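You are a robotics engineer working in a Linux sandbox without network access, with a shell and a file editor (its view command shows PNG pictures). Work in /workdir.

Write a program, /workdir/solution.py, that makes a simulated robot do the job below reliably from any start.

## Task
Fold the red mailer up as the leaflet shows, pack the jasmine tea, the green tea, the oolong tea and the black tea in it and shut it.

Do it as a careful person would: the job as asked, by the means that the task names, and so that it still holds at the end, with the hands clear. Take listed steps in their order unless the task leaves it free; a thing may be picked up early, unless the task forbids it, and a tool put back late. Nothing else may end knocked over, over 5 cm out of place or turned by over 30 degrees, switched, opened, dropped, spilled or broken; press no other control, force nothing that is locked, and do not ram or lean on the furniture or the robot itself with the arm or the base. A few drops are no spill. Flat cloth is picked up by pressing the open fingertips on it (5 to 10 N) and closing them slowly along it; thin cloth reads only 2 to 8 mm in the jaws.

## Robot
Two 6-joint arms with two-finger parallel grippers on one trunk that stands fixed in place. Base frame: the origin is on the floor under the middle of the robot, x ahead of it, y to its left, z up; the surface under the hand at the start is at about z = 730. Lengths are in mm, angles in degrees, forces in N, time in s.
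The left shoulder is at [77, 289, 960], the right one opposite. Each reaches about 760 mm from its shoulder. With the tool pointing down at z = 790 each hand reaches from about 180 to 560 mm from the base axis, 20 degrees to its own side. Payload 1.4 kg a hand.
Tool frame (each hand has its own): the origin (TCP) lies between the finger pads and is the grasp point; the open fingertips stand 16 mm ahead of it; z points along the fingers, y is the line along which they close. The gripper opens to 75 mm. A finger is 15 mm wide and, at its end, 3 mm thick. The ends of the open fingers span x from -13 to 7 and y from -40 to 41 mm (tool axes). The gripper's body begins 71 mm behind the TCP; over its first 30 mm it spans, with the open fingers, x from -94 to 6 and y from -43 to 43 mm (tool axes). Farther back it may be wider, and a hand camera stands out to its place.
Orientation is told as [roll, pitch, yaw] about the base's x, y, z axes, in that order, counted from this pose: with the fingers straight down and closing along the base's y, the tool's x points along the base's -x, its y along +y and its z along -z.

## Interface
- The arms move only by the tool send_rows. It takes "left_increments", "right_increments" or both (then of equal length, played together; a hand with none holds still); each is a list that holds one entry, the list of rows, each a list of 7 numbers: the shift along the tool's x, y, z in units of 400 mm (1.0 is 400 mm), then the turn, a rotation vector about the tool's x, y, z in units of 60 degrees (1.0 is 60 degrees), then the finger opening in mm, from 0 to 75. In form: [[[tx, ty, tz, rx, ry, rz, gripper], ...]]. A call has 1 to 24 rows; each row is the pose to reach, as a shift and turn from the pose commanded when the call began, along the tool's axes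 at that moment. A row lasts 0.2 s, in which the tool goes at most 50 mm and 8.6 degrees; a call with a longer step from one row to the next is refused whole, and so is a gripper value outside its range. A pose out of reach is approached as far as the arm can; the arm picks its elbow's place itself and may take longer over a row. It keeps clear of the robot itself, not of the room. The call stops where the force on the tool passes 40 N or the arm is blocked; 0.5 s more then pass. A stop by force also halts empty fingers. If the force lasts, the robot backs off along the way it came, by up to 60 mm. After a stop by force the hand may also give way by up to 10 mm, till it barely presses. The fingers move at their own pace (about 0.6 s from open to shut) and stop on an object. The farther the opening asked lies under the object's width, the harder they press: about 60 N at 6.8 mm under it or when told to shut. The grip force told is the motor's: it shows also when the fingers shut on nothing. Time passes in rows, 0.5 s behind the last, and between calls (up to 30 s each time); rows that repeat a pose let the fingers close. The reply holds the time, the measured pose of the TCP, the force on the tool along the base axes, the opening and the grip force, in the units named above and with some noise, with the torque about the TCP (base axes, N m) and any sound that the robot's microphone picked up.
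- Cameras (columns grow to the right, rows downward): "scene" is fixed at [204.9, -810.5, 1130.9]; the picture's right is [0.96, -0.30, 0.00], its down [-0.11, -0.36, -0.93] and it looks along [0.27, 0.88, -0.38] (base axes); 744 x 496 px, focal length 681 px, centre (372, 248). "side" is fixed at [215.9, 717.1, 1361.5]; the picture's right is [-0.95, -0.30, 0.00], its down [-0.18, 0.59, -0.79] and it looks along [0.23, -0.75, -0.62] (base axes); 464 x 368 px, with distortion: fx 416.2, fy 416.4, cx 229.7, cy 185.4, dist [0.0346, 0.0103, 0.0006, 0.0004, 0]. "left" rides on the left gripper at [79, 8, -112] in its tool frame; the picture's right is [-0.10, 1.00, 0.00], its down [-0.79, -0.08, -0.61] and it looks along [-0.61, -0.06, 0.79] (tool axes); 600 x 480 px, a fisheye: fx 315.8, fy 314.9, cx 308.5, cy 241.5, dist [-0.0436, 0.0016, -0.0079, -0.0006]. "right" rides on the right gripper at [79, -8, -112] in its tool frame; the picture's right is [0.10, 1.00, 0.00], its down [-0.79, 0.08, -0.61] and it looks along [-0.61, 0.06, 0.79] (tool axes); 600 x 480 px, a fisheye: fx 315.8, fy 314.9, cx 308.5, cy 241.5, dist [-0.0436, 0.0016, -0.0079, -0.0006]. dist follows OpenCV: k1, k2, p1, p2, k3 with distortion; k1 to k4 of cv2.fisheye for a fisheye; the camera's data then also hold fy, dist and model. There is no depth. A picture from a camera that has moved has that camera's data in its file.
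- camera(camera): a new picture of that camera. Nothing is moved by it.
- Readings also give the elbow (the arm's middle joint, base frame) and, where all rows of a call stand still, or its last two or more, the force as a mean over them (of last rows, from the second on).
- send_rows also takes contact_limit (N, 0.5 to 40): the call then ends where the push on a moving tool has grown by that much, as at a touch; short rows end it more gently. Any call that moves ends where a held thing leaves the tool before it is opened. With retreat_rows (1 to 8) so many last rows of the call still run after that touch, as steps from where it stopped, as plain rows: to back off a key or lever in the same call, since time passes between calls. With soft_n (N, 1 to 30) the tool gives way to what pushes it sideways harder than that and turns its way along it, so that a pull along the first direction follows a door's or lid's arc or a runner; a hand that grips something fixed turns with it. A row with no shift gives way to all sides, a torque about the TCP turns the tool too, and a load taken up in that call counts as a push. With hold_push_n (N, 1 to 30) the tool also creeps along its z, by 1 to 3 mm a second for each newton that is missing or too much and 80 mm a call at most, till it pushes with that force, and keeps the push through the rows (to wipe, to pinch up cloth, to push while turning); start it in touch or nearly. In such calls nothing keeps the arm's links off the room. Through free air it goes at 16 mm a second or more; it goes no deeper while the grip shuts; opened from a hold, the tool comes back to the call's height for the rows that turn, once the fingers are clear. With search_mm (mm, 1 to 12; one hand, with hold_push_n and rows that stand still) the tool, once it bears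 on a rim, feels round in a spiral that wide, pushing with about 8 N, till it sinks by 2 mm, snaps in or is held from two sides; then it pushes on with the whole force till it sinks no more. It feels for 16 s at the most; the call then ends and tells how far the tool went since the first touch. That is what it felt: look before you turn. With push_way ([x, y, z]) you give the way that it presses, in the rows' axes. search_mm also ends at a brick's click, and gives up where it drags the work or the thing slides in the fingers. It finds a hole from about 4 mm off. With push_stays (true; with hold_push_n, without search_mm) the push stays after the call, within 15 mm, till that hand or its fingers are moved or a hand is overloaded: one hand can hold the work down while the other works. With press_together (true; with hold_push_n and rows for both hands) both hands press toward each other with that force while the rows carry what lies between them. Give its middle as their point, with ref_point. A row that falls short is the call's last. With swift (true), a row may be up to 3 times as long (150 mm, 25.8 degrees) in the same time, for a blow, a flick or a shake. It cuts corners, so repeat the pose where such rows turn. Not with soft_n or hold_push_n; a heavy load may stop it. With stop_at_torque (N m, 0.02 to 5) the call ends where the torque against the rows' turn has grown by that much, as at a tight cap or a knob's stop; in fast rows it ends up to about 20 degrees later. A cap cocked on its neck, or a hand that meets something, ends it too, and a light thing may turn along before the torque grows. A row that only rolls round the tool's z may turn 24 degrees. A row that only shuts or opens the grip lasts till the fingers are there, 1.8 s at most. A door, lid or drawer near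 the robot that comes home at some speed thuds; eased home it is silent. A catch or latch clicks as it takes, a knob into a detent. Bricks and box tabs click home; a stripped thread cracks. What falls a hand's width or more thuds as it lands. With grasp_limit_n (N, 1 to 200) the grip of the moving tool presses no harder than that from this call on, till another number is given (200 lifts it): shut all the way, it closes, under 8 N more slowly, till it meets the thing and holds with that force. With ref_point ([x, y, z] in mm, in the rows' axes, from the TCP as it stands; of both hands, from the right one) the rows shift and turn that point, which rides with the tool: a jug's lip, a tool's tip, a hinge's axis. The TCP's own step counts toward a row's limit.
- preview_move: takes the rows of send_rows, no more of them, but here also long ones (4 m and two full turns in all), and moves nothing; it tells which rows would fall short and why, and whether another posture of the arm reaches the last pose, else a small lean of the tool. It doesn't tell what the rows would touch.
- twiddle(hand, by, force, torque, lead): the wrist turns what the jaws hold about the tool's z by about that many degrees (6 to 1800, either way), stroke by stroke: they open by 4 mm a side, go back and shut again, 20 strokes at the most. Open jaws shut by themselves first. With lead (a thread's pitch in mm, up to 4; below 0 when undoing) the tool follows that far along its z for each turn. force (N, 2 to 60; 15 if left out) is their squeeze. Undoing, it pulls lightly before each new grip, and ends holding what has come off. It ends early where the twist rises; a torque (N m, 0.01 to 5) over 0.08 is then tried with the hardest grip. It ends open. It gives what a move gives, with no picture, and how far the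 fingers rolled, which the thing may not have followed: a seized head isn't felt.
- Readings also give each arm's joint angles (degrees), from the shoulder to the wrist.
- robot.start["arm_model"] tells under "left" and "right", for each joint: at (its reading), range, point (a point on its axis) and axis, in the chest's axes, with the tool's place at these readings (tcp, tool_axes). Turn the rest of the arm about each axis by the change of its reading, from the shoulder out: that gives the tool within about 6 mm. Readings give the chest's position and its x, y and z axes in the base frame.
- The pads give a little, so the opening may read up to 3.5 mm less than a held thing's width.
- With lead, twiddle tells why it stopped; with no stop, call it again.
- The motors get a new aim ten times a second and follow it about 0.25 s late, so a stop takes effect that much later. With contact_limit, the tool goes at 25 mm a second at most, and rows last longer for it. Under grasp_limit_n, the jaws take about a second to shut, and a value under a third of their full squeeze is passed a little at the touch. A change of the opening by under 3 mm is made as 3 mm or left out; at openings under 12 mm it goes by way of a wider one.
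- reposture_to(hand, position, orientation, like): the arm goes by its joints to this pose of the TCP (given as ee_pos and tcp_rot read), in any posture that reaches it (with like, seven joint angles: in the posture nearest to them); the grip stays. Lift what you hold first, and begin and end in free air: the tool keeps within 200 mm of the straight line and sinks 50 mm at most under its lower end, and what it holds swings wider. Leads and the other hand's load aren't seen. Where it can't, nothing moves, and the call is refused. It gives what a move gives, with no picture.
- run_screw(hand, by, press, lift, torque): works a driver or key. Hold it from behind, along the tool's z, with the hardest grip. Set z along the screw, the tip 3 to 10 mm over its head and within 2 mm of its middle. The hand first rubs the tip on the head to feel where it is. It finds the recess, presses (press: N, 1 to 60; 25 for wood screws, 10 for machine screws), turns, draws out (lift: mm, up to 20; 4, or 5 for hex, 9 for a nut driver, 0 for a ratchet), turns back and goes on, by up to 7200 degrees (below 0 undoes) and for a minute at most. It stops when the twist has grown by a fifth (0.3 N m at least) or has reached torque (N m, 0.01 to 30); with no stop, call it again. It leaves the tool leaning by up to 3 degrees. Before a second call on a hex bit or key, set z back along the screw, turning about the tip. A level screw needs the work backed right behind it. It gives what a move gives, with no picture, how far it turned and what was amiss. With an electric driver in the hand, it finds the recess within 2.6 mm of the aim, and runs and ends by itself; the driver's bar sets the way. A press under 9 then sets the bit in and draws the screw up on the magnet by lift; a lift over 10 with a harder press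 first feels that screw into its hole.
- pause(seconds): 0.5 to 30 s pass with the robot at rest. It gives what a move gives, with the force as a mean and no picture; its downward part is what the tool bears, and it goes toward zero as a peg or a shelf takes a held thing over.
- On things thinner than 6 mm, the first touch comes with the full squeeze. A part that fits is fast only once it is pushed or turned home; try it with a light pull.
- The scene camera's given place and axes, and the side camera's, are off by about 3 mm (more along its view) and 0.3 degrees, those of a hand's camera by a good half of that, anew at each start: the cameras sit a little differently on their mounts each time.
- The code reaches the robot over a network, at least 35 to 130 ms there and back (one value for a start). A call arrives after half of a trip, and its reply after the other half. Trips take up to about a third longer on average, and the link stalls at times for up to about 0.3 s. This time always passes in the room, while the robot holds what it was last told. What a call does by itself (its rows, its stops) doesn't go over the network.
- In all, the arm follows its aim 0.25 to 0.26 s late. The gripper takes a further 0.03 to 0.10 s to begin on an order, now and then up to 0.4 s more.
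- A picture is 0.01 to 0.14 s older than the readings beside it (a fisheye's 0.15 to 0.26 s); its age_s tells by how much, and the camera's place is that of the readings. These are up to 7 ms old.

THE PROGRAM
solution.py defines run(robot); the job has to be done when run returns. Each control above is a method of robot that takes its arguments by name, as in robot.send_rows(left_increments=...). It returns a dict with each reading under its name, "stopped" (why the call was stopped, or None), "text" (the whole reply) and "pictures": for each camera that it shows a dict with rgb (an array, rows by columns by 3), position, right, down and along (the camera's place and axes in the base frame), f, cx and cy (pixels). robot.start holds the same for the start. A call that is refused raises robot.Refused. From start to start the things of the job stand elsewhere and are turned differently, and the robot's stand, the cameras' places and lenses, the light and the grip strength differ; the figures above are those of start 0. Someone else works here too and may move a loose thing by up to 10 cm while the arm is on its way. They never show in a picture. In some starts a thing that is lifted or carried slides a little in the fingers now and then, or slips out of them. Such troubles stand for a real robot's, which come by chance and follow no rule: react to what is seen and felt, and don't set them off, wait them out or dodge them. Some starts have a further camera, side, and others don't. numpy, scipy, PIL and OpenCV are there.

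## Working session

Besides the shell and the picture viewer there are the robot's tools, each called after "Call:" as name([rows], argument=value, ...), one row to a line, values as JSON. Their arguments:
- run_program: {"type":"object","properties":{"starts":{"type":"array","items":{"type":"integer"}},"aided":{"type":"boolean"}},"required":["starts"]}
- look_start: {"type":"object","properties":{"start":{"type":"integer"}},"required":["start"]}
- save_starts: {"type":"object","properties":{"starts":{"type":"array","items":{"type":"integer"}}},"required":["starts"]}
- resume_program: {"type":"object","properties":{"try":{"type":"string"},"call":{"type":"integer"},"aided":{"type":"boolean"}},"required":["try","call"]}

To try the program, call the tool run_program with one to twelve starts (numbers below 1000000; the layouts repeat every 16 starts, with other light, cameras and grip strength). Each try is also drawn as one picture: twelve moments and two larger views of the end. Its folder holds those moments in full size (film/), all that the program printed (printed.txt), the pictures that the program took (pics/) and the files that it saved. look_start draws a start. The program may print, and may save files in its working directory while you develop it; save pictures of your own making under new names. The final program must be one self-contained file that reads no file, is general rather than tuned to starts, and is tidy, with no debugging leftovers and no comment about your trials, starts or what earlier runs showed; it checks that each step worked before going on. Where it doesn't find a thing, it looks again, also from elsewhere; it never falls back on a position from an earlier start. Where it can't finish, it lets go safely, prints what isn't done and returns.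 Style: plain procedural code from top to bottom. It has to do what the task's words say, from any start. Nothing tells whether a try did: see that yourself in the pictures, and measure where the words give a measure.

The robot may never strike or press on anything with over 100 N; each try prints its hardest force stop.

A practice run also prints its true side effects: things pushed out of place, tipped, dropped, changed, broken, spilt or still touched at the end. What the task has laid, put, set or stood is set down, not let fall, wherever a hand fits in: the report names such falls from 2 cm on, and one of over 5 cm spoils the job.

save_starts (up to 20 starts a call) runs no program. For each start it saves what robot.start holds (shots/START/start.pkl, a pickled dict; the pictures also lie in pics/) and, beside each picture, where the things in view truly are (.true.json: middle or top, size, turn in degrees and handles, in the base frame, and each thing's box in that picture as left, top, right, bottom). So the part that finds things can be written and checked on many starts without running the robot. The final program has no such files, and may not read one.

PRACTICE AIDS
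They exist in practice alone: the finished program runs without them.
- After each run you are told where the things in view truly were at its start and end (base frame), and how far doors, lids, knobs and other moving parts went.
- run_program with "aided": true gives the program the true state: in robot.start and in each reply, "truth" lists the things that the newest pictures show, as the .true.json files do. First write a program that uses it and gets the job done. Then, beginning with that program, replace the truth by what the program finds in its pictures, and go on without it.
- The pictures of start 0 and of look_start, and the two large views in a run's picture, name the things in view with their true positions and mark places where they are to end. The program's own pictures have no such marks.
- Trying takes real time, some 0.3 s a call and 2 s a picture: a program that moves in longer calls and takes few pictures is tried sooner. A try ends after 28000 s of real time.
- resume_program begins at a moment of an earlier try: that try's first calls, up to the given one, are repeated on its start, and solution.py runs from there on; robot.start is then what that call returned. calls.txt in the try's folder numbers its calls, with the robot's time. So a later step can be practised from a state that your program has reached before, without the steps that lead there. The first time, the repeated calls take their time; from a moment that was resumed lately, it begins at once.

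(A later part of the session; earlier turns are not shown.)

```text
truly, at the end (base frame, mm): red mailer middle [414.0, 22.0, 731.0], turned -103.0 degrees; jasmine tea middle [573.0, 353.0, 740.0], turned -98.0 degrees; red mailer inside top [418.0, 21.0, 732.0], turned -103.0 degrees; green tea middle [296.0, -237.0, 740.0], turned -1.0 degrees; oolong tea middle [433.0, 342.0, 740.0], turned -83.0 degrees; black tea middle [443.0, -276.0, 740.0], turned -45.0 degrees; red mailer right lid wing middle [443.0, -92.0, 846.0], turned to 0.4 degrees (shut 90.0, open 0.0); red mailer left lid wing middle [489.0, 110.0, 846.0], turned to 7.8 degrees (shut 90.0, open 0.0); red mailer left wall top middle [435.0, 111.0, 791.0], turned to 58.1 degrees (shut 90.0, open 0.0); red mailer tuck flap middle [467.0, 9.0, 925.0], turned to 0.1 degrees (shut 90.0, open 0.0); red mailer right inner wall middle [375.0, -145.0, 756.0], turned to 58.1 degrees (shut 90.0, open 0.0); red mailer left front ear middle [398.0, 117.0, 764.0], turned to 88.9 degrees (shut 90.0, open 0.0); red mailer left inner wall middle [430.0, 86.0, 776.0], turned to 71.4 degrees (shut 90.0, open 0.0); red mailer left outer wall middle [436.0, 112.0, 761.0], turned to 87.7 degrees (shut 90.0, open 0.0); red mailer right wall top middle [379.0, -128.0, 732.0], turned to -0.5 degrees (shut 90.0, open 0.0); red mailer right front ear middle [357.0, -56.0, 764.0], turned to 90.0 degrees (shut 90.0, open 0.0)
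truly, parts that move: red mailer left outer wall turns from 90 (shut) to 0 (open) degrees: -0 at the start, -2.4 to 90.4 on the way, 87.7 at the end; red mailer right inner wall turns from 90 (shut) to 0 (open) degrees: 0 at the start, 0 to 121.2 on the way, 58.1 at the end; red mailer left wall top turns from 90 (shut) to 0 (open) degrees: 0 at the start, -1.6 to 84.9 on the way, 58.1 at the end; red mailer right wall top turns from 90 (shut) to 0 (open) degrees: 0 at the start, -1.2 to 10 on the way, -0.5 at the end; red mailer left front ear turns from 90 (shut) to 0 (open) degrees: -0 at the start, -7.2 to 155.8 on the way, 88.9 at the end; red mailer right outer wall turns from 90 (shut) to 0 (open) degrees: -0 at the start, -1 to 4.5 on the way, 0.7 at the end; red mailer left inner wall turns from 90 (shut) to 0 (open) degrees: 0 at the start, 0 to 126.2 on the way, 71.4 at the end; red mailer right front ear turns from 90 (shut) to 0 (open) degrees: -0 at the start, -7.1 to 167.1 on the way, 90 at the end
410 TROUBLE the move ended early: stopped in row 5 (left hand): the arm was blocked; the commanded pose is now the measured one [('left_wall', 1714), ('la
430 TROUBLE the left hand cannot take that pose [('left_wall', 1709), ('hold', 1435), ('take', 1162), ('approach', 1009), ('travel', 517), ('within_limits
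444 TROUBLE the left hand cannot take that pose [('left_wall', 1709), ('hold', 1435), ('take', 1162), ('approach', 1009), ('travel', 517), ('within_limits
Stopped because the left hand cannot take that pose. Not done: roll in the left wall, roll in the right wall, pack the jasmine tea, pack the green tea, pack the oolong tea, pack the black tea, fold the flaps of the lid, fold the last wing, shut the lid.

start 5: the program ran to its end; ended at 1208 s after 841 calls; force stops 0; side effects: none; picture: runs/113_start5/film.png
truly, at the start (base frame, mm): red mailer middle [415.0, 71.0, 731.0], turned -120.0 degrees; jasmine tea middle [356.0, 379.0, 740.0], turned 64.0 degrees; red mailer inside top [418.0, 69.0, 732.0], turned -120.0 degrees; green tea middle [425.0, -173.0, 740.0], turned 81.0 degrees; oolong tea middle [625.0, 275.0, 740.0], turned 138.0 degrees; black tea middle [582.0, -200.0, 740.0], turned -122.0 degrees; red mailer left front ear middle [399.0, 212.0, 731.0], turned to -0.0 degrees (shut 90.0, open 0.0); red mailer front wall middle [341.0, 114.0, 731.0], turned to 0.0 degrees (shut 90.0, open 0.0); red mailer left outer wall middle [476.0, 177.0, 731.0], turned to -0.0 degrees (shut 90.0, open 0.0); red mailer left wall top middle [492.0, 204.0, 731.0], turned to 0.0 degrees (shut 90.0, open 0.0); red mailer left inner wall middle [507.0, 232.0, 731.0], turned to 0.0 degrees (shut 90.0, open 0.0); red mailer right front ear middle [285.0, 14.0, 731.0], turned to -0.0 degrees (shut 90.0, open 0.0); red mailer left back ear middle [545.0, 128.0, 731.0], turned to 0.0 degrees (shut 90.0, open 0.0); red mailer back wall middle [489.0, 29.0, 731.0], turned to -0.0 degrees (shut 90.0, open 0.0); red mailer right outer wall middle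 [354.0, -34.0, 731.0], turned to -0.0 degrees (shut 90.0, open 0.0); red mailer right wall top middle [338.0, -62.0, 731.0], turned to 0.0 degrees (shut 90.0, open 0.0)
truly, at the end (base frame, mm): red mailer right wall top middle [390.0, -92.0, 790.0], turned to 90.5 degrees (shut 90.0, open 0.0); red mailer left wall top middle [410.0, 86.0, 790.0], turned to 87.6 degrees (shut 90.0, open 0.0); red mailer right outer wall middle [390.0, -95.0, 761.0], turned to 89.5 degrees (shut 90.0, open 0.0); red mailer right lid wing middle [390.0, -85.0, 766.0], turned to 89.9 degrees (shut 90.0, open 0.0); red mailer right inner wall middle [390.0, -89.0, 761.0], turned to 88.8 degrees (shut 90.0, open 0.0); red mailer left outer wall middle [410.0, 89.0, 761.0], turned to 89.5 degrees (shut 90.0, open 0.0); red mailer left lid wing middle [408.0, 77.0, 766.0], turned to 95.4 degrees (shut 90.0, open 0.0); red mailer left inner wall middle [409.0, 83.0, 761.0], turned to 91.7 degrees (shut 90.0, open 0.0); red mailer lid middle [400.0, -3.0, 788.0], turned to 91.0 degrees (shut 90.0, open 0.0); red mailer front wall middle [343.0, 3.0, 760.0], turned to 89.1 degrees (shut 90.0, open 0.0); red mailer tuck flap middle [346.0, 3.0, 759.0], turned to 88.7 degrees (shut 90.0, open 0.0); red mailer back wall middle [455.0, -9.0, 761.0], turned to 91.3 degrees (shut 90.0, open 0.0)
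truly, parts that move: red mailer left front ear turns from 90 (shut) to 0 (open) degrees: -0 at the start, -55 to 171.7 on the way, 89.5 at the end; red mailer front wall turns from 90 (shut) to 0 (open) degrees: 0 at the start, 0 to 161.2 on the way, 89.1 at the end; red mailer left outer wall turns from 90 (shut) to 0 (open) degrees: -0 at the start, -3.4 to 90.5 on the way, 89.5 at the end; red mailer left wall top turns from 90 (shut) to 0 (open) degrees: 0 at the start, -1.9 to 90.6 on the way, 87.6 at the end; red mailer left inner wall turns from 90 (shut) to 0 (open) degrees: 0 at the start, -0.2 to 132.8 on the way, 91.7 at the end; red mailer right front ear turns from 90 (shut) to 0 (open) degrees: -0 at the start, -55 to 167.8 on the way, 89.5 at the end; red mailer left back ear turns from 90 (shut) to 0 (open) degrees: 0 at the start, -1.2 to 166 on the way, 89.7 at the end; red mailer back wall turns from 90 (shut) to 0 (open) degrees: -0 at the start, -0.3 to 91.3 on the way, 91.3 at the end
95 TROUBLE the crease of the left inner stands at only 19 degrees [('curl_sides', 1896), ('curl_side', 1505), ('wrench', 1066), ('require', 1021)]
293 TROUBLE the crease of the front stands at only 2 degrees [('raise_front', 1568), ('wrench', 1066), ('require', 1021)]
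658 TROUBLE the left hand has missed the jasmine tea [('pack', 1767), ('move_tea', 1340)]
The mailer is folded, packed and shut.

start 7: the program ran to its end; ended at 808 s after 528 calls; force stops 0; side effects: none; picture: runs/113_start7/film.png
truly, at the start (base frame, mm): red mailer middle [512.0, 68.0, 731.0], turned 35.0 degrees; jasmine tea middle [379.0, 385.0, 740.0], turned -9.0 degrees; red mailer inside top [510.0, 71.0, 732.0], turned 35.0 degrees; green tea middle [518.0, -226.0, 740.0], turned -66.0 degrees; oolong tea middle [485.0, 439.0, 740.0], turned 48.0 degrees; black tea middle [648.0, -211.0, 740.0], turned 121.0 degrees; red mailer lid middle [414.0, 207.0, 731.0], turned to -0.0 degrees (shut 90.0, open 0.0); red mailer left inner wall middle [361.0, -39.0, 731.0], turned to 0.0 degrees (shut 90.0, open 0.0); red mailer tuck flap middle [368.0, 272.0, 731.0], turned to -0.0 degrees (shut 90.0, open 0.0); red mailer left wall top middle [387.0, -21.0, 731.0], turned to -0.0 degrees (shut 90.0, open 0.0); red mailer left lid wing middle [329.0, 148.0, 731.0], turned to 0.0 degrees (shut 90.0, open 0.0); red mailer back wall middle [463.0, 138.0, 731.0], turned to -0.0 degrees (shut 90.0, open 0.0); red mailer left outer wall middle [413.0, -2.0, 731.0], turned to -0.0 degrees (shut 90.0, open 0.0); red mailer right lid wing middle [499.0, 267.0, 731.0], turned to 0.0 degrees (shut 90.0, open 0.0); red mailer left back ear middle [371.0, 71.0, 731.0], turned to 0.0 degrees (shut 90.0, open 0.0); red mailer left front ear middle [467.0, -67.0, 731.0], turned to -0.0 degrees (shut 90.0, open 0.0)
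truly, at the end (base frame, mm): red mailer middle [406.0, 58.0, 731.0], turned -102.0 degrees; jasmine tea middle [379.0, 385.0, 740.0], turned -9.0 degrees; red mailer inside top [409.0, 57.0, 732.0], turned -102.0 degrees; green tea middle [522.0, -245.0, 740.0], turned -90.0 degrees; oolong tea middle [485.0, 439.0, 740.0], turned 48.0 degrees; black tea middle [648.0, -211.0, 740.0], turned 121.0 degrees; red mailer left inner wall middle [433.0, 184.0, 773.0], turned to 78.4 degrees (shut 90.0, open 0.0); red mailer left front ear middle [393.0, 158.0, 760.0], turned to 74.2 degrees (shut 90.0, open 0.0); red mailer left wall top middle [437.0, 204.0, 751.0], turned to 41.7 degrees (shut 90.0, open 0.0); red mailer left lid wing middle [534.0, 135.0, 833.0], turned to 21.4 degrees (shut 90.0, open 0.0); red mailer right inner wall middle [369.0, -110.0, 756.0], turned to 58.7 degrees (shut 90.0, open 0.0); red mailer left outer wall middle [431.0, 175.0, 740.0], turned to 17.3 degrees (shut 90.0, open 0.0); red mailer left back ear middle [472.0, 139.0, 767.0], turned to 80.6 degrees (shut 90.0, open 0.0); red mailer right lid wing middle [497.0, -68.0, 829.0], turned to 0.2 degrees (shut 90.0, open 0.0); red mailer front wall middle [349.0, 70.0, 760.0], turned to 87.7 degrees (shut 90.0, open 0.0); red mailer right wall top middle [373.0, -92.0, 731.0], turned to -0.7 degrees (shut 90.0, open 0.0)
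truly, parts that move: red mailer lid turns from 90 (shut) to 0 (open) degrees: -0 at the start, -7.8 to 14.2 on the way, -7.8 at the end; red mailer left inner wall turns from 90 (shut) to 0 (open) degrees: 0 at the start, 0 to 143.4 on the way, 78.4 at the end; red mailer tuck flap turns from 90 (shut) to 0 (open) degrees: -0 at the start, -0 to 0.2 on the way, 0.1 at the end; red mailer left wall top turns from 90 (shut) to 0 (open) degrees: -0 at the start, -4.5 to 85.5 on the way, 41.7 at the end; red mailer left lid wing turns from 90 (shut) to 0 (open) degrees: 0 at the start, -0.6 to 66.7 on the way, 21.4 at the end; red mailer back wall turns from 90 (shut) to 0 (open) degrees: -0 at the start, -0.6 to 82.7 on the way, 62.2 at the end; red mailer left outer wall turns from 90 (shut) to 0 (open) degrees: -0 at the start, -1.9 to 90.5 on the way, 17.3 at the end; red mailer right lid wing turns from 90 (shut) to 0 (open) degrees: 0 at the start, 0 to 0.3 on the way, 0.2 at the end
423 TROUBLE the move ended early: stopped in row 5 (left hand): the arm was blocked; the commanded pose is now the measured one [('left_wall', 1714), ('la
457 TROUBLE the mailer has slid in the left hand [('left_wall', 1710), ('survey', 1002)]
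489 TROUBLE the mailer has slid in the left hand [('left_wall', 1710), ('survey', 1002)]
Stopped because the mailer has slid in the left hand. Not done: roll in the left wall, roll in the right wall, pack the jasmine tea, pack the green tea, pack the oolong tea, pack the black tea, fold the flaps of the lid, fold the last wing, shut the lid.

start 8: the program ran to its end; ended at 459 s after 310 calls; force stops 0; side effects: none; picture: runs/113_start8/film.png
truly, at the start (base frame, mm): red mailer middle [325.0, 32.0, 731.0], turned -118.0 degrees; jasmine tea middle [497.0, 277.0, 740.0], turned 107.0 degrees; red mailer inside top [328.0, 30.0, 732.0], turned -118.0 degrees; green tea middle [315.0, -230.0, 740.0], turned 30.0 degrees; oolong tea middle [270.0, 315.0, 740.0], turned -53.0 degrees; black tea middle [414.0, -290.0, 740.0], turned -119.0 degrees; red mailer right back ear middle [345.0, -108.0, 731.0], turned to 0.0 degrees (shut 90.0, open 0.0); red mailer right outer wall middle [267.0, -75.0, 731.0], turned to -0.0 degrees (shut 90.0, open 0.0); red mailer right wall top middle [252.0, -103.0, 731.0], turned to 0.0 degrees (shut 90.0, open 0.0); red mailer right inner wall middle [237.0, -131.0, 731.0], turned to 0.0 degrees (shut 90.0, open 0.0); red mailer back wall middle [400.0, -8.0, 731.0], turned to -0.0 degrees (shut 90.0, open 0.0); red mailer right lid wing middle [426.0, -140.0, 731.0], turned to 0.0 degrees (shut 90.0, open 0.0); red mailer right front ear middle [197.0, -28.0, 731.0], turned to -0.0 degrees (shut 90.0, open 0.0); red mailer lid middle [474.0, -48.0, 731.0], turned to -0.0 degrees (shut 90.0, open 0.0); red mailer front wall middle [250.0, 73.0, 731.0], turned to 0.0 degrees (shut 90.0, open 0.0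); red mailer left front ear middle [305.0, 172.0, 731.0], turned to -0.0 degrees (shut 90.0, open 0.0)
truly, at the end (base frame, mm): red mailer middle [361.0, 43.0, 731.0], turned -74.0 degrees; jasmine tea middle [444.0, 358.0, 740.0], turned 99.0 degrees; red mailer inside top [365.0, 44.0, 733.0], turned -74.0 degrees; green tea middle [282.0, -255.0, 740.0], turned -89.0 degrees; oolong tea middle [270.0, 315.0, 740.0], turned -53.0 degrees; black tea middle [414.0, -290.0, 740.0], turned -119.0 degrees; red mailer left inner wall middle [315.0, 209.0, 755.0], turned to 57.0 degrees (shut 90.0, open 0.0); red mailer left wall top middle [320.0, 191.0, 731.0], turned to -0.2 degrees (shut 90.0, open 0.0); red mailer right inner wall middle [407.0, -122.0, 756.0], turned to 59.7 degrees (shut 90.0, open 0.0); red mailer left outer wall middle [328.0, 160.0, 731.0], turned to 0.1 degrees (shut 90.0, open 0.0); red mailer left back ear middle [411.0, 175.0, 731.0], turned to 0.2 degrees (shut 90.0, open 0.0); red mailer left front ear middle [249.0, 130.0, 732.0], turned to 0.1 degrees (shut 90.0, open 0.0); red mailer right front ear middle [311.0, -90.0, 732.0], turned to 0.1 degrees (shut 90.0, open 0.0); red mailer right wall top middle [402.0, -105.0, 731.0], turned to -0.2 degrees (shut 90.0, open 0.0); red mailer left lid wing middle [498.0, 188.0, 738.0], turned to 19.5 degrees (shut 90.0, open 0.0); red mailer right outer wall middle [393.0, -74.0, 731.0], turned to 0.0 degrees (shut 90.0, open 0.0)
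truly, parts that move: red mailer right back ear turns from 90 (shut) to 0 (open) degrees: 0 at the start, 0 to 0.2 on the way, 0.2 at the end; red mailer right outer wall turns from 90 (shut) to 0 (open) degrees: -0 at the start, -0.2 to 3.5 on the way, 0 at the end; red mailer right wall top turns from 90 (shut) to 0 (open) degrees: 0 at the start, -0.8 to 9.5 on the way, -0.2 at the end; red mailer right inner wall turns from 90 (shut) to 0 (open) degrees: 0 at the start, -0.1 to 121.2 on the way, 59.7 at the end; red mailer back wall turns from 90 (shut) to 0 (open) degrees: -0 at the start, -0.3 to 0.5 on the way, -0 at the end; red mailer right lid wing turns from 90 (shut) to 0 (open) degrees: 0 at the start, 0 to 0.1 on the way, 0.1 at the end; red mailer right front ear turns from 90 (shut) to 0 (open) degrees: -0 at the start, -0 to 0.1 on the way, 0.1 at the end; red mailer lid turns from 90 (shut) to 0 (open) degrees: -0 at the start, -0 to 0.2 on the way, 0 at the end
173 TROUBLE the move ended early: stopped in row 6 (left hand): the arm was blocked; the commanded pose is now the measured one [('raise_back', 1546), ('w
213 TROUBLE the move ended early: stopped in row 6 (left hand): the arm was blocked; the commanded pose is now the measured one [('raise_back', 1546), ('w
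260 TROUBLE the move ended early: stopped in row 6 (left hand): the arm was blocked; the commanded pose is now the measured one [('raise_back', 1546), ('w
Stopped because the move ended early: stopped in row 6 (left hand): the arm was blocked; the commanded pose is now the measured one. Not done: raise the back wall, raise the front wall, fold the left ears, fold the right ears, roll in the left wall, roll in the right wall, pack the jasmine tea, pack the green tea, pack the oolong tea, pack the black tea, fold the flaps of the lid, fold the last wing, shut the lid.

start 10: the program ran to its end; ended at 1030 s after 719 calls; force stops 0; side effects: none; picture: runs/113_start10/film.png
truly, at the start (base frame, mm): red mailer middle [429.0, -10.0, 731.0], turned -104.0 degrees; jasmine tea middle [498.0, 382.0, 740.0], turned -92.0 degrees; red mailer inside top [433.0, -11.0, 732.0], turned -104.0 degrees; green tea middle [570.0, -277.0, 740.0], turned -25.0 degrees; oolong tea middle [486.0, 298.0, 740.0], turned -105.0 degrees; black tea middle [475.0, -250.0, 740.0], turned 130.0 degrees; red mailer left front ear middle [376.0, 121.0, 731.0], turned to -0.0 degrees (shut 90.0, open 0.0); red mailer left inner wall middle [475.0, 169.0, 731.0], turned to 0.0 degrees (shut 90.0, open 0.0); red mailer left wall top middle [467.0, 139.0, 731.0], turned to 0.0 degrees (shut 90.0, open 0.0); red mailer left outer wall middle [459.0, 108.0, 731.0], turned to -0.0 degrees (shut 90.0, open 0.0); red mailer front wall middle [347.0, 11.0, 731.0], turned to 0.0 degrees (shut 90.0, open 0.0); red mailer right front ear middle [320.0, -100.0, 731.0], turned to -0.0 degrees (shut 90.0, open 0.0); red mailer left back ear middle [539.0, 79.0, 731.0], turned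 to 0.0 degrees (shut 90.0, open 0.0); red mailer right outer wall middle [399.0, -128.0, 731.0], turned to -0.0 degrees (shut 90.0, open 0.0); red mailer right wall top middle [391.0, -159.0, 731.0], turned to 0.0 degrees (shut 90.0, open 0.0); red mailer right inner wall middle [384.0, -190.0, 731.0], turned to 0.0 degrees (shut 90.0, open 0.0)
truly, at the end (base frame, mm): red mailer middle [398.0, -4.0, 731.0], turned -97.0 degrees; red mailer right wall top middle [386.0, -92.0, 790.0], turned to 79.1 degrees (shut 90.0, open 0.0); red mailer left wall top middle [409.0, 85.0, 790.0], turned to 87.2 degrees (shut 90.0, open 0.0); red mailer right outer wall middle [386.0, -95.0, 761.0], turned to 89.6 degrees (shut 90.0, open 0.0); red mailer right lid wing middle [387.0, -85.0, 766.0], turned to 89.0 degrees (shut 90.0, open 0.0); red mailer right inner wall middle [387.0, -89.0, 762.0], turned to 100.1 degrees (shut 90.0, open 0.0); red mailer left outer wall middle [409.0, 88.0, 761.0], turned to 89.5 degrees (shut 90.0, open 0.0); red mailer left lid wing middle [407.0, 76.0, 766.0], turned to 95.1 degrees (shut 90.0, open 0.0); red mailer left inner wall middle [408.0, 82.0, 761.0], turned to 92.1 degrees (shut 90.0, open 0.0); red mailer lid middle [398.0, -4.0, 788.0], turned to 91.0 degrees (shut 90.0, open 0.0); red mailer front wall middle [341.0, 4.0, 760.0], turned to 89.1 degrees (shut 90.0, open 0.0); red mailer tuck flap middle [344.0, 3.0, 759.0], turned to 88.7 degrees (shut 90.0, open 0.0); red mailer back wall middle [453.0, -11.0, 761.0], turned to 91.3 degrees (shut 90.0, open 0.0)
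truly, parts that move: red mailer left front ear turns from 90 (shut) to 0 (open) degrees: -0 at the start, -76.5 to 166.2 on the way, 89.5 at the end; red mailer left inner wall turns from 90 (shut) to 0 (open) degrees: 0 at the start, 0 to 139.8 on the way, 92.1 at the end; red mailer left wall top turns from 90 (shut) to 0 (open) degrees: 0 at the start, -1.4 to 90.1 on the way, 87.2 at the end; red mailer left outer wall turns from 90 (shut) to 0 (open) degrees: -0 at the start, -2.3 to 90.5 on the way, 89.5 at the end; red mailer front wall turns from 90 (shut) to 0 (open) degrees: 0 at the start, 0 to 165.3 on the way, 89.1 at the end; red mailer right front ear turns from 90 (shut) to 0 (open) degrees: -0 at the start, -76.5 to 165.4 on the way, 89.5 at the end; red mailer left back ear turns from 90 (shut) to 0 (open) degrees: 0 at the start, -1.1 to 159.6 on the way, 89.5 at the end; red mailer right outer wall turns from 90 (shut) to 0 (open) degrees: -0 at the start, -0.7 to 90.5 on the way, 89.6 at the end
532 TROUBLE the jasmine tea is not where it was [('pack', 1767), ('move_tea', 1358), ('see_tea', 1320)]
The mailer is folded, packed and shut.

start 11: the program ran to its end; ended at 290 s after 201 calls; force stops 0; side effects: none; picture: runs/113_start11/film.png
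truly, at the start (base frame, mm): red mailer middle [363.0, -151.0, 731.0], turned -67.0 degrees; jasmine tea middle [445.0, 68.0, 740.0], turned 155.0 degrees; red mailer inside top [367.0, -149.0, 732.0], turned -67.0 degrees; green tea middle [374.0, -422.0, 740.0], turned -23.0 degrees; oolong tea middle [433.0, 241.0, 740.0], turned 141.0 degrees; black tea middle [242.0, -378.0, 740.0], turned 160.0 degrees; red mailer right front ear middle [329.0, -288.0, 731.0], turned to -0.0 degrees (shut 90.0, open 0.0); red mailer front wall middle [284.0, -184.0, 731.0], turned to 0.0 degrees (shut 90.0, open 0.0); red mailer right outer wall middle [410.0, -263.0, 731.0], turned to -0.0 degrees (shut 90.0, open 0.0); red mailer right wall top middle [422.0, -293.0, 731.0], turned to 0.0 degrees (shut 90.0, open 0.0); red mailer right inner wall middle [434.0, -322.0, 731.0], turned to 0.0 degrees (shut 90.0, open 0.0); red mailer left front ear middle [241.0, -78.0, 731.0], turned to -0.0 degrees (shut 90.0, open 0.0); red mailer right back ear middle [484.0, -224.0, 731.0], turned to 0.0 degrees (shut 90.0, open 0.0); red mailer back wall middle [442.0, -118.0, 731.0], turned to -0.0 degrees (shut 90.0, open 0.0); red mailer left outer wall middle [316.0, -39.0, 731.0], turned to -0.0 degrees (shut 90.0, open 0.0); red mailer left wall top middle [304.0, -9.0, 731.0], turned to 0.0 degrees (shut 90.0, open 0.0)
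truly, at the end (base frame, mm): red mailer middle [370.0, 32.0, 731.0], turned -84.0 degrees; jasmine tea middle [370.0, 329.0, 740.0], turned -84.0 degrees; red mailer inside top [374.0, 32.0, 733.0], turned -84.0 degrees; green tea middle [374.0, -422.0, 740.0], turned -23.0 degrees; oolong tea middle [473.0, 360.0, 740.0], turned 99.0 degrees; black tea middle [242.0, -378.0, 740.0], turned 160.0 degrees; red mailer left inner wall middle [351.0, 216.0, 731.0], turned to 0.0 degrees (shut 90.0, open 0.0); red mailer right inner wall middle [389.0, -139.0, 756.0], turned to 58.5 degrees (shut 90.0, open 0.0); red mailer left wall top middle [354.0, 184.0, 731.0], turned to 0.3 degrees (shut 90.0, open 0.0); red mailer left outer wall middle [358.0, 153.0, 731.0], turned to -0.0 degrees (shut 90.0, open 0.0); red mailer left front ear middle [275.0, 136.0, 731.0], turned to 0.0 degrees (shut 90.0, open 0.0); red mailer left back ear middle [442.0, 154.0, 731.0], turned to 0.1 degrees (shut 90.0, open 0.0); red mailer right wall top middle [387.0, -121.0, 731.0], turned to -0.1 degrees (shut 90.0, open 0.0); red mailer right front ear middle [299.0, -90.0, 731.0], turned to 0.1 degrees (shut 90.0, open 0.0); red mailer right outer wall middle [383.0, -89.0, 731.0], turned to 0.0 degrees (shut 90.0, open 0.0); red mailer left lid wing middle [529.0, 153.0, 731.0], turned to 0.1 degrees (shut 90.0, open 0.0)
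truly, parts that move: red mailer right front ear turns from 90 (shut) to 0 (open) degrees: -0 at the start, -0 to 0.1 on the way, 0.1 at the end; red mailer front wall turns from 90 (shut) to 0 (open) degrees: 0 at the start, 0 to 0.1 on the way, 0.1 at the end; red mailer right outer wall turns from 90 (shut) to 0 (open) degrees: -0 at the start, -0.1 to 3.3 on the way, 0 at the end; red mailer right wall top turns from 90 (shut) to 0 (open) degrees: 0 at the start, -0.1 to 12.6 on the way, -0.1 at the end; red mailer right inner wall turns from 90 (shut) to 0 (open) degrees: 0 at the start, -0.1 to 121.6 on the way, 58.5 at the end; red mailer left front ear turns from 90 (shut) to 0 (open) degrees: -0 at the start, -0 to -0 on the way, 0 at the end; red mailer right back ear turns from 90 (shut) to 0 (open) degrees: 0 at the start, 0 to 0.1 on the way, 0.1 at the end; red mailer back wall turns from 90 (shut) to 0 (open) degrees: -0 at the start, -0.1 to 0.6 on the way, -0 at the end
118 TROUBLE the move ended early: out of reach [('curl_sides', 1896), ('curl_side', 1505), ('wrench', 1045), ('go', 505), ('follow', 495), ('play', 485), 
145 TROUBLE the move ended early: out of reach [('curl_sides', 1896), ('curl_side', 1505), ('wrench', 1045), ('go', 505), ('follow', 495), ('play', 485), 
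170 TROUBLE the move ended early: out of reach [('curl_sides', 1896), ('curl_side', 1505), ('wrench', 1045), ('go', 505), ('follow', 495), ('play', 485), 
Stopped because the move ended early: out of reach. Not done: crease the sides, raise the back wall, raise the front wall, fold the left ears, fold the right ears, roll in the left wall, roll in the right wall, pack the jasmine tea, pack the green tea, pack the oolong tea, pack the black tea, fold the flaps of the lid, fold the last wing, shut the lid.

start 12: the program ran to its end; ended at 812 s after 533 calls; force stops 0; side effects: none; picture: runs/113_start12/film.png
truly, at the start (base frame, mm): red mailer middle [406.0, -111.0, 731.0], turned -77.0 degrees; jasmine tea middle [410.0, 177.0, 740.0], turned 101.0 degrees; red mailer inside top [409.0, -110.0, 732.0], turned -77.0 degrees; green tea middle [447.0, -388.0, 740.0], turned 134.0 degrees; oolong tea middle [583.0, 250.0, 740.0], turned -154.0 degrees; black tea middle [623.0, -278.0, 740.0], turned -139.0 degrees; red mailer right front ear middle [349.0, -241.0, 731.0], turned to -0.0 degrees (shut 90.0, open 0.0); red mailer front wall middle [323.0, -130.0, 731.0], turned to 0.0 degrees (shut 90.0, open 0.0); red mailer right outer wall middle [433.0, -230.0, 731.0], turned to -0.0 degrees (shut 90.0, open 0.0); red mailer right wall top middle [440.0, -261.0, 731.0], turned to 0.0 degrees (shut 90.0, open 0.0); red mailer right inner wall middle [447.0, -292.0, 731.0], turned to 0.0 degrees (shut 90.0, open 0.0); red mailer right back ear middle [513.0, -203.0, 731.0], turned to 0.0 degrees (shut 90.0, open 0.0); red mailer back wall middle [489.0, -92.0, 731.0], turned to -0.0 degrees (shut 90.0, open 0.0); red mailer left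 front ear middle [298.0, -19.0, 731.0], turned to -0.0 degrees (shut 90.0, open 0.0); red mailer left outer wall middle [378.0, 7.0, 731.0], turned to -0.0 degrees (shut 90.0, open 0.0); red mailer left wall top middle [371.0, 39.0, 731.0], turned to 0.0 degrees (shut 90.0, open 0.0)
truly, at the end (base frame, mm): red mailer middle [427.0, 44.0, 731.0], turned -103.0 degrees; jasmine tea middle [401.0, 333.0, 740.0], turned 96.0 degrees; red mailer inside top [431.0, 43.0, 732.0], turned -103.0 degrees; green tea middle [447.0, -388.0, 740.0], turned 134.0 degrees; oolong tea middle [597.0, 348.0, 740.0], turned -83.0 degrees; black tea middle [623.0, -278.0, 740.0], turned -139.0 degrees; red mailer left inner wall middle [454.0, 165.0, 778.0], turned to 79.2 degrees (shut 90.0, open 0.0); red mailer right inner wall middle [390.0, -122.0, 756.0], turned to 60.6 degrees (shut 90.0, open 0.0); red mailer left front ear middle [416.0, 139.0, 759.0], turned to 88.5 degrees (shut 90.0, open 0.0); red mailer left wall top middle [459.0, 187.0, 759.0], turned to 41.5 degrees (shut 90.0, open 0.0); red mailer right lid wing middle [514.0, -82.0, 831.0], turned to 0.3 degrees (shut 90.0, open 0.0); red mailer left lid wing middle [554.0, 121.0, 835.0], turned to 17.9 degrees (shut 90.0, open 0.0); red mailer left outer wall middle [453.0, 160.0, 744.0], turned to 25.4 degrees (shut 90.0, open 0.0); red mailer left back ear middle [493.0, 127.0, 767.0], turned to 77.1 degrees (shut 90.0, open 0.0); red mailer front wall middle [373.0, 57.0, 760.0], turned to 90.4 degrees (shut 90.0, open 0.0); red mailer right wall top middle [394.0, -106.0, 731.0], turned to -0.3 degrees (shut 90.0, open 0.0)
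truly, parts that move: red mailer right front ear turns from 90 (shut) to 0 (open) degrees: -0 at the start, -48.2 to 165.8 on the way, 89.5 at the end; red mailer front wall turns from 90 (shut) to 0 (open) degrees: 0 at the start, 0 to 158.9 on the way, 90.4 at the end; red mailer right outer wall turns from 90 (shut) to 0 (open) degrees: -0 at the start, -1.1 to 4.1 on the way, 0 at the end; red mailer right wall top turns from 90 (shut) to 0 (open) degrees: 0 at the start, -1.1 to 9.2 on the way, -0.3 at the end; red mailer right inner wall turns from 90 (shut) to 0 (open) degrees: 0 at the start, 0 to 123.5 on the way, 60.6 at the end; red mailer right back ear turns from 90 (shut) to 0 (open) degrees: 0 at the start, -5.4 to 119.8 on the way, 63.1 at the end; red mailer back wall turns from 90 (shut) to 0 (open) degrees: -0 at the start, -0.6 to 79.3 on the way, 65.3 at the end; red mailer left front ear turns from 90 (shut) to 0 (open) degrees: -0 at the start, -48.2 to 163.2 on the way, 88.5 at the end
267 TROUBLE the crease of the front stands at only 75 degrees [('raise_front', 1590), ('require', 1021)]
446 TROUBLE the move ended early: stopped in row 5 (left hand): the arm was blocked; the commanded pose is now the measured one [('left_wall', 1714), ('la
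466 TROUBLE the left hand cannot take that pose [('left_wall', 1709), ('hold', 1435), ('take', 1162), ('approach', 1009), ('travel', 517), ('within_limits
496 TROUBLE the hands would meet [('left_wall', 1711), ('take', 1162), ('approach', 1009), ('travel', 565), ('follow', 495), ('play', 484)]
Stopped because the mailer has slid in the left hand. Not done: roll in the left wall, roll in the right wall, pack the jasmine tea, pack the green tea, pack the oolong tea, pack the black tea, fold the flaps of the lid, fold the last wing, shut the lid.

start 13: the program ran to its end; ended at 930 s after 647 calls; force stops 0; side effects: none; picture: runs/113_start13/film.png
truly, at the start (base frame, mm): red mailer middle [429.0, 10.0, 731.0], turned -112.0 degrees; jasmine tea middle [649.0, 160.0, 740.0], turned 169.0 degrees; red mailer inside top [433.0, 9.0, 732.0], turned -112.0 degrees; green tea middle [516.0, -367.0, 740.0], turned 104.0 degrees; oolong tea middle [552.0, 320.0, 740.0], turned -130.0 degrees; black tea middle [412.0, -253.0, 740.0], turned 44.0 degrees; red mailer right inner wall middle [360.0, -161.0, 731.0], turned to 0.0 degrees (shut 90.0, open 0.0); red mailer right wall top middle [372.0, -132.0, 731.0], turned to 0.0 degrees (shut 90.0, open 0.0); red mailer right outer wall middle [384.0, -102.0, 731.0], turned to -0.0 degrees (shut 90.0, open 0.0); red mailer right front ear middle [309.0, -64.0, 731.0], turned to -0.0 degrees (shut 90.0, open 0.0); red mailer left front ear middle [394.0, 147.0, 731.0], turned to -0.0 degrees (shut 90.0, open 0.0); red mailer front wall middle [350.0, 42.0, 731.0], turned to 0.0 degrees (shut 90.0, open 0.0); red mailer right back ear middle [465.0, -127.0, 731.0], turned to 0.0 degrees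 (shut 90.0, open 0.0); red mailer left outer wall middle [475.0, 123.0, 731.0], turned to -0.0 degrees (shut 90.0, open 0.0); red mailer left wall top middle [486.0, 153.0, 731.0], turned to 0.0 degrees (shut 90.0, open 0.0); red mailer right lid wing middle [549.0, -150.0, 731.0], turned to 0.0 degrees (shut 90.0, open 0.0)
truly, at the end (base frame, mm): red mailer middle [402.0, -7.0, 731.0], turned -91.0 degrees; jasmine tea middle [411.0, 27.0, 742.0], turned -92.0 degrees; red mailer inside top [406.0, -7.0, 732.0], turned -91.0 degrees; green tea middle [516.0, -367.0, 740.0], turned 104.0 degrees; oolong tea middle [552.0, 320.0, 740.0], turned -130.0 degrees; black tea middle [413.0, -276.0, 740.0], turned 90.0 degrees; red mailer right lid wing middle [456.0, -113.0, 846.0], turned to 1.1 degrees (shut 90.0, open 0.0); red mailer left lid wing middle [458.0, 95.0, 846.0], turned to 9.1 degrees (shut 90.0, open 0.0); red mailer right wall top middle [400.0, -97.0, 790.0], turned to 82.5 degrees (shut 90.0, open 0.0); red mailer tuck flap middle [459.0, -9.0, 925.0], turned to 0.6 degrees (shut 90.0, open 0.0); red mailer left wall top middle [404.0, 82.0, 790.0], turned to 80.4 degrees (shut 90.0, open 0.0); red mailer right front ear middle [369.0, -96.0, 759.0], turned to 89.5 degrees (shut 90.0, open 0.0); red mailer right outer wall middle [400.0, -100.0, 761.0], turned to 89.6 degrees (shut 90.0, open 0.0); red mailer right inner wall middle [401.0, -94.0, 762.0], turned to 96.7 degrees (shut 90.0, open 0.0); red mailer left outer wall middle [404.0, 85.0, 761.0], turned to 89.6 degrees (shut 90.0, open 0.0); red mailer left inner wall middle [404.0, 79.0, 762.0], turned to 98.8 degrees (shut 90.0, open 0.0)
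truly, parts that move: red mailer right inner wall turns from 90 (shut) to 0 (open) degrees: 0 at the start, 0 to 132.1 on the way, 96.7 at the end; red mailer right wall top turns from 90 (shut) to 0 (open) degrees: 0 at the start, -2.3 to 88.4 on the way, 82.5 at the end; red mailer right outer wall turns from 90 (shut) to 0 (open) degrees: -0 at the start, -3.5 to 90.6 on the way, 89.6 at the end; red mailer right front ear turns from 90 (shut) to 0 (open) degrees: -0 at the start, -64.9 to 163.9 on the way, 89.5 at the end; red mailer left front ear turns from 90 (shut) to 0 (open) degrees: -0 at the start, -65 to 168.2 on the way, 89.5 at the end; red mailer front wall turns from 90 (shut) to 0 (open) degrees: 0 at the start, -0.8 to 164 on the way, 90.6 at the end; red mailer right back ear turns from 90 (shut) to 0 (open) degrees: 0 at the start, -7.2 to 165.5 on the way, 89.5 at the end; red mailer left outer wall turns from 90 (shut) to 0 (open) degrees: -0 at the start, -2.5 to 90.5 on the way, 89.6 at the end
95 TROUBLE the crease of the left inner stands at only 18 degrees [('curl_sides', 1896), ('curl_side', 1505), ('wrench', 1066), ('require', 1021)]
574 TROUBLE the jasmine tea is not where it was [('pack', 1767), ('move_tea', 1358), ('see_tea', 1320)]
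609 TROUBLE the jasmine tea is out of reach [('pack', 1766), ('move_tea', 1330)]
626 TROUBLE the jasmine tea is out of reach [('pack', 1766), ('move_tea', 1330)]
Stopped because the jasmine tea is out of reach. Not done: pack the jasmine tea, pack the green tea, pack the oolong tea, pack the black tea, fold the flaps of the lid, fold the last wing, shut the lid.

start 14: the program ran to its end; ended at 744 s after 519 calls; force stops 0; side effects: none; picture: runs/113_start14/film.png
truly, at the start (base frame, mm): red mailer middle [336.0, -97.0, 731.0], turned -118.0 degrees; jasmine tea middle [309.0, 151.0, 740.0], turned 2.0 degrees; red mailer inside top [340.0, -99.0, 732.0], turned -118.0 degrees; green tea middle [289.0, -415.0, 740.0], turned 135.0 degrees; oolong tea middle [525.0, 167.0, 740.0], turned 132.0 degrees; black tea middle [527.0, -395.0, 740.0], turned 7.0 degrees; red mailer right back ear middle [358.0, -237.0, 731.0], turned to 0.0 degrees (shut 90.0, open 0.0); red mailer right lid wing middle [439.0, -269.0, 731.0], turned to 0.0 degrees (shut 90.0, open 0.0); red mailer right wall top middle [265.0, -233.0, 731.0], turned to 0.0 degrees (shut 90.0, open 0.0); red mailer right inner wall middle [250.0, -261.0, 731.0], turned to 0.0 degrees (shut 90.0, open 0.0); red mailer right outer wall middle [280.0, -205.0, 731.0], turned to -0.0 degrees (shut 90.0, open 0.0); red mailer left front ear middle [315.0, 43.0, 731.0], turned to -0.0 degrees (shut 90.0, open 0.0); red mailer back wall middle [412.0, -137.0, 731.0], turned to -0.0 degrees (shut 90.0, open 0.0); red mailer lid middle [486.0, -176.0, 731.0], turned to -0.0 degrees (shut 90.0, open 0.0); red mailer front wall middle [261.0, -58.0, 731.0], turned to 0.0 degrees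 (shut 90.0, open 0.0); red mailer left outer wall middle [393.0, 10.0, 731.0], turned to -0.0 degrees (shut 90.0, open 0.0)
truly, at the end (base frame, mm): red mailer middle [423.0, 82.0, 731.0], turned -104.0 degrees; jasmine tea middle [256.0, 240.0, 740.0], turned 15.0 degrees; red mailer inside top [427.0, 81.0, 732.0], turned -104.0 degrees; green tea middle [289.0, -415.0, 740.0], turned 135.0 degrees; oolong tea middle [578.0, 310.0, 740.0], turned 90.0 degrees; black tea middle [527.0, -395.0, 740.0], turned 7.0 degrees; red mailer left inner wall middle [450.0, 191.0, 786.0], turned to 69.6 degrees (shut 90.0, open 0.0); red mailer left wall top middle [456.0, 216.0, 770.0], turned to 45.7 degrees (shut 90.0, open 0.0); red mailer left front ear middle [414.0, 173.0, 759.0], turned to 95.8 degrees (shut 90.0, open 0.0); red mailer left lid wing middle [541.0, 159.0, 839.0], turned to 10.8 degrees (shut 90.0, open 0.0); red mailer front wall middle [369.0, 95.0, 760.0], turned to 90.2 degrees (shut 90.0, open 0.0); red mailer left outer wall middle [451.0, 193.0, 750.0], turned to 38.3 degrees (shut 90.0, open 0.0); red mailer right inner wall middle [382.0, -85.0, 756.0], turned to 57.7 degrees (shut 90.0, open 0.0); red mailer tuck flap middle [549.0, 51.0, 911.0], turned to 0.1 degrees (shut 90.0, open 0.0); red mailer left back ear middle [490.0, 165.0, 766.0], turned to 72.0 degrees (shut 90.0, open 0.0); red mailer right lid wing middle [495.0, -43.0, 838.0], turned to 1.1 degrees (shut 90.0, open 0.0)
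truly, parts that move: red mailer right back ear turns from 90 (shut) to 0 (open) degrees: 0 at the start, -7.7 to 118.4 on the way, 58.7 at the end; red mailer right lid wing turns from 90 (shut) to 0 (open) degrees: 0 at the start, 0 to 1.3 on the way, 1.1 at the end; red mailer right wall top turns from 90 (shut) to 0 (open) degrees: 0 at the start, -1.1 to 12.7 on the way, -0.6 at the end; red mailer right inner wall turns from 90 (shut) to 0 (open) degrees: 0 at the start, 0 to 126 on the way, 57.7 at the end; red mailer right outer wall turns from 90 (shut) to 0 (open) degrees: -0 at the start, -1.8 to 5.9 on the way, 0.1 at the end; red mailer left front ear turns from 90 (shut) to 0 (open) degrees: -0 at the start, -57.5 to 172 on the way, 95.8 at the end; red mailer back wall turns from 90 (shut) to 0 (open) degrees: -0 at the start, -0.7 to 78.5 on the way, 68 at the end; red mailer lid turns from 90 (shut) to 0 (open) degrees: -0 at the start, -0.1 to 13.5 on the way, -0.1 at the end
416 TROUBLE the move ended early: stopped in row 3 (left hand): the arm was blocked; the commanded pose is now the measured one [('left_wall', 1714), ('la
449 TROUBLE the mailer has slid in the left hand [('left_wall', 1710), ('survey', 1002)]
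480 TROUBLE the mailer has slid in the left hand [('left_wall', 1710), ('survey', 1002)]
Stopped because the mailer has slid in the left hand. Not done: roll in the left wall, roll in the right wall, pack the jasmine tea, pack the green tea, pack the oolong tea, pack the black tea, fold the flaps of the lid, fold the last wing, shut the lid.

start 15: the program ran to its end; ended at 986 s after 684 calls; force stops 4, the hardest at 56 N; side effects: none; picture: runs/113_start15/film.png
truly, at the start (base frame, mm): red mailer middle [349.0, -144.0, 731.0], turned -117.0 degrees; jasmine tea middle [367.0, 148.0, 740.0], turned 84.0 degrees; red mailer inside top [353.0, -146.0, 732.0], turned -117.0 degrees; green tea middle [434.0, -366.0, 740.0], turned -111.0 degrees; oolong tea middle [268.0, 123.0, 740.0], turned -10.0 degrees; black tea middle [623.0, -372.0, 740.0], turned 25.0 degrees; red mailer left front ear middle [325.0, -5.0, 731.0], turned to -0.0 degrees (shut 90.0, open 0.0); red mailer right back ear middle [373.0, -284.0, 731.0], turned to 0.0 degrees (shut 90.0, open 0.0); red mailer right lid wing middle [455.0, -314.0, 731.0], turned to 0.0 degrees (shut 90.0, open 0.0); red mailer right inner wall middle [266.0, -310.0, 731.0], turned to 0.0 degrees (shut 90.0, open 0.0); red mailer right wall top middle [280.0, -282.0, 731.0], turned to 0.0 degrees (shut 90.0, open 0.0); red mailer front wall middle [273.0, -106.0, 731.0], turned to 0.0 degrees (shut 90.0, open 0.0); red mailer left outer wall middle [403.0, -36.0, 731.0], turned to -0.0 degrees (shut 90.0, open 0.0); red mailer right outer wall middle [295.0, -253.0, 731.0], turned to -0.0 degrees (shut 90.0, open 0.0); red mailer left wall top middle [418.0, -7.0, 731.0],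 turned to 0.0 degrees (shut 90.0, open 0.0); red mailer left inner wall middle [432.0, 21.0, 731.0], turned to 0.0 degrees (shut 90.0, open 0.0)
truly, at the end (base frame, mm): red mailer middle [442.0, 74.0, 731.0], turned -95.0 degrees; jasmine tea middle [450.0, 97.0, 742.0], turned 87.0 degrees; red mailer inside top [446.0, 73.0, 732.0], turned -95.0 degrees; green tea middle [428.0, -398.0, 740.0], turned -90.0 degrees; oolong tea middle [336.0, 439.0, 740.0], turned 117.0 degrees; black tea middle [623.0, -372.0, 740.0], turned 25.0 degrees; red mailer left lid wing middle [501.0, 172.0, 846.0], turned to 11.7 degrees (shut 90.0, open 0.0); red mailer tuck flap middle [495.0, 69.0, 925.0], turned to -0.4 degrees (shut 90.0, open 0.0); red mailer left wall top middle [450.0, 163.0, 790.0], turned to 88.5 degrees (shut 90.0, open 0.0); red mailer left outer wall middle [450.0, 165.0, 761.0], turned to 89.5 degrees (shut 90.0, open 0.0); red mailer lid middle [497.0, 69.0, 845.0], turned to 1.5 degrees (shut 90.0, open 0.0); red mailer left inner wall middle [450.0, 159.0, 761.0], turned to 90.8 degrees (shut 90.0, open 0.0); red mailer front wall middle [387.0, 78.0, 760.0], turned to 90.6 degrees (shut 90.0, open 0.0); red mailer right lid wing middle [488.0, -35.0, 846.0], turned to -0.1 degrees (shut 90.0, open 0.0); red mailer right wall top middle [435.0, -16.0, 790.0], turned to 81.6 degrees (shut 90.0, open 0.0); red mailer back wall middle [498.0, 69.0, 761.0], turned to 90.2 degrees (shut 90.0, open 0.0)
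truly, parts that move: red mailer left front ear turns from 90 (shut) to 0 (open) degrees: -0 at the start, -73.3 to 170.2 on the way, 89.5 at the end; red mailer right back ear turns from 90 (shut) to 0 (open) degrees: 0 at the start, -3.2 to 171.8 on the way, 89.5 at the end; red mailer right lid wing turns from 90 (shut) to 0 (open) degrees: 0 at the start, -0.1 to 0.2 on the way, -0.1 at the end; red mailer right inner wall turns from 90 (shut) to 0 (open) degrees: 0 at the start, 0 to 130.2 on the way, 97.7 at the end; red mailer right wall top turns from 90 (shut) to 0 (open) degrees: 0 at the start, -1.9 to 85.7 on the way, 81.6 at the end; red mailer front wall turns from 90 (shut) to 0 (open) degrees: 0 at the start, 0 to 164.8 on the way, 90.6 at the end; red mailer left outer wall turns from 90 (shut) to 0 (open) degrees: -0 at the start, -3.4 to 90.5 on the way, 89.5 at the end; red mailer right outer wall turns from 90 (shut) to 0 (open) degrees: -0 at the start, -2.7 to 90.5 on the way, 89.6 at the end
542 TROUBLE the move ended early: stopped in row 3 (left hand): the force on the tool passed its limit at 56 N (the readings are from after the stop); the
575 TROUBLE the move ended early: stopped in row 3 (left hand): the force on the tool passed its limit at 54 N (the readings are from after the stop); the
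607 TROUBLE the move ended early: stopped in row 3 (left hand): the force on the tool passed its limit at 40 N (the readings are from after the stop); the
Stopped because the move ended early: stopped in row 12 (right hand): the force on the tool passed its limit at 40 N (the readings are from after the stop); the commanded pose is now the measured one. Not done: pack the jasmine tea, pack the green tea, pack the oolong tea, pack the black tea, fold the flaps of the lid, fold the last wing, shut the lid.
```

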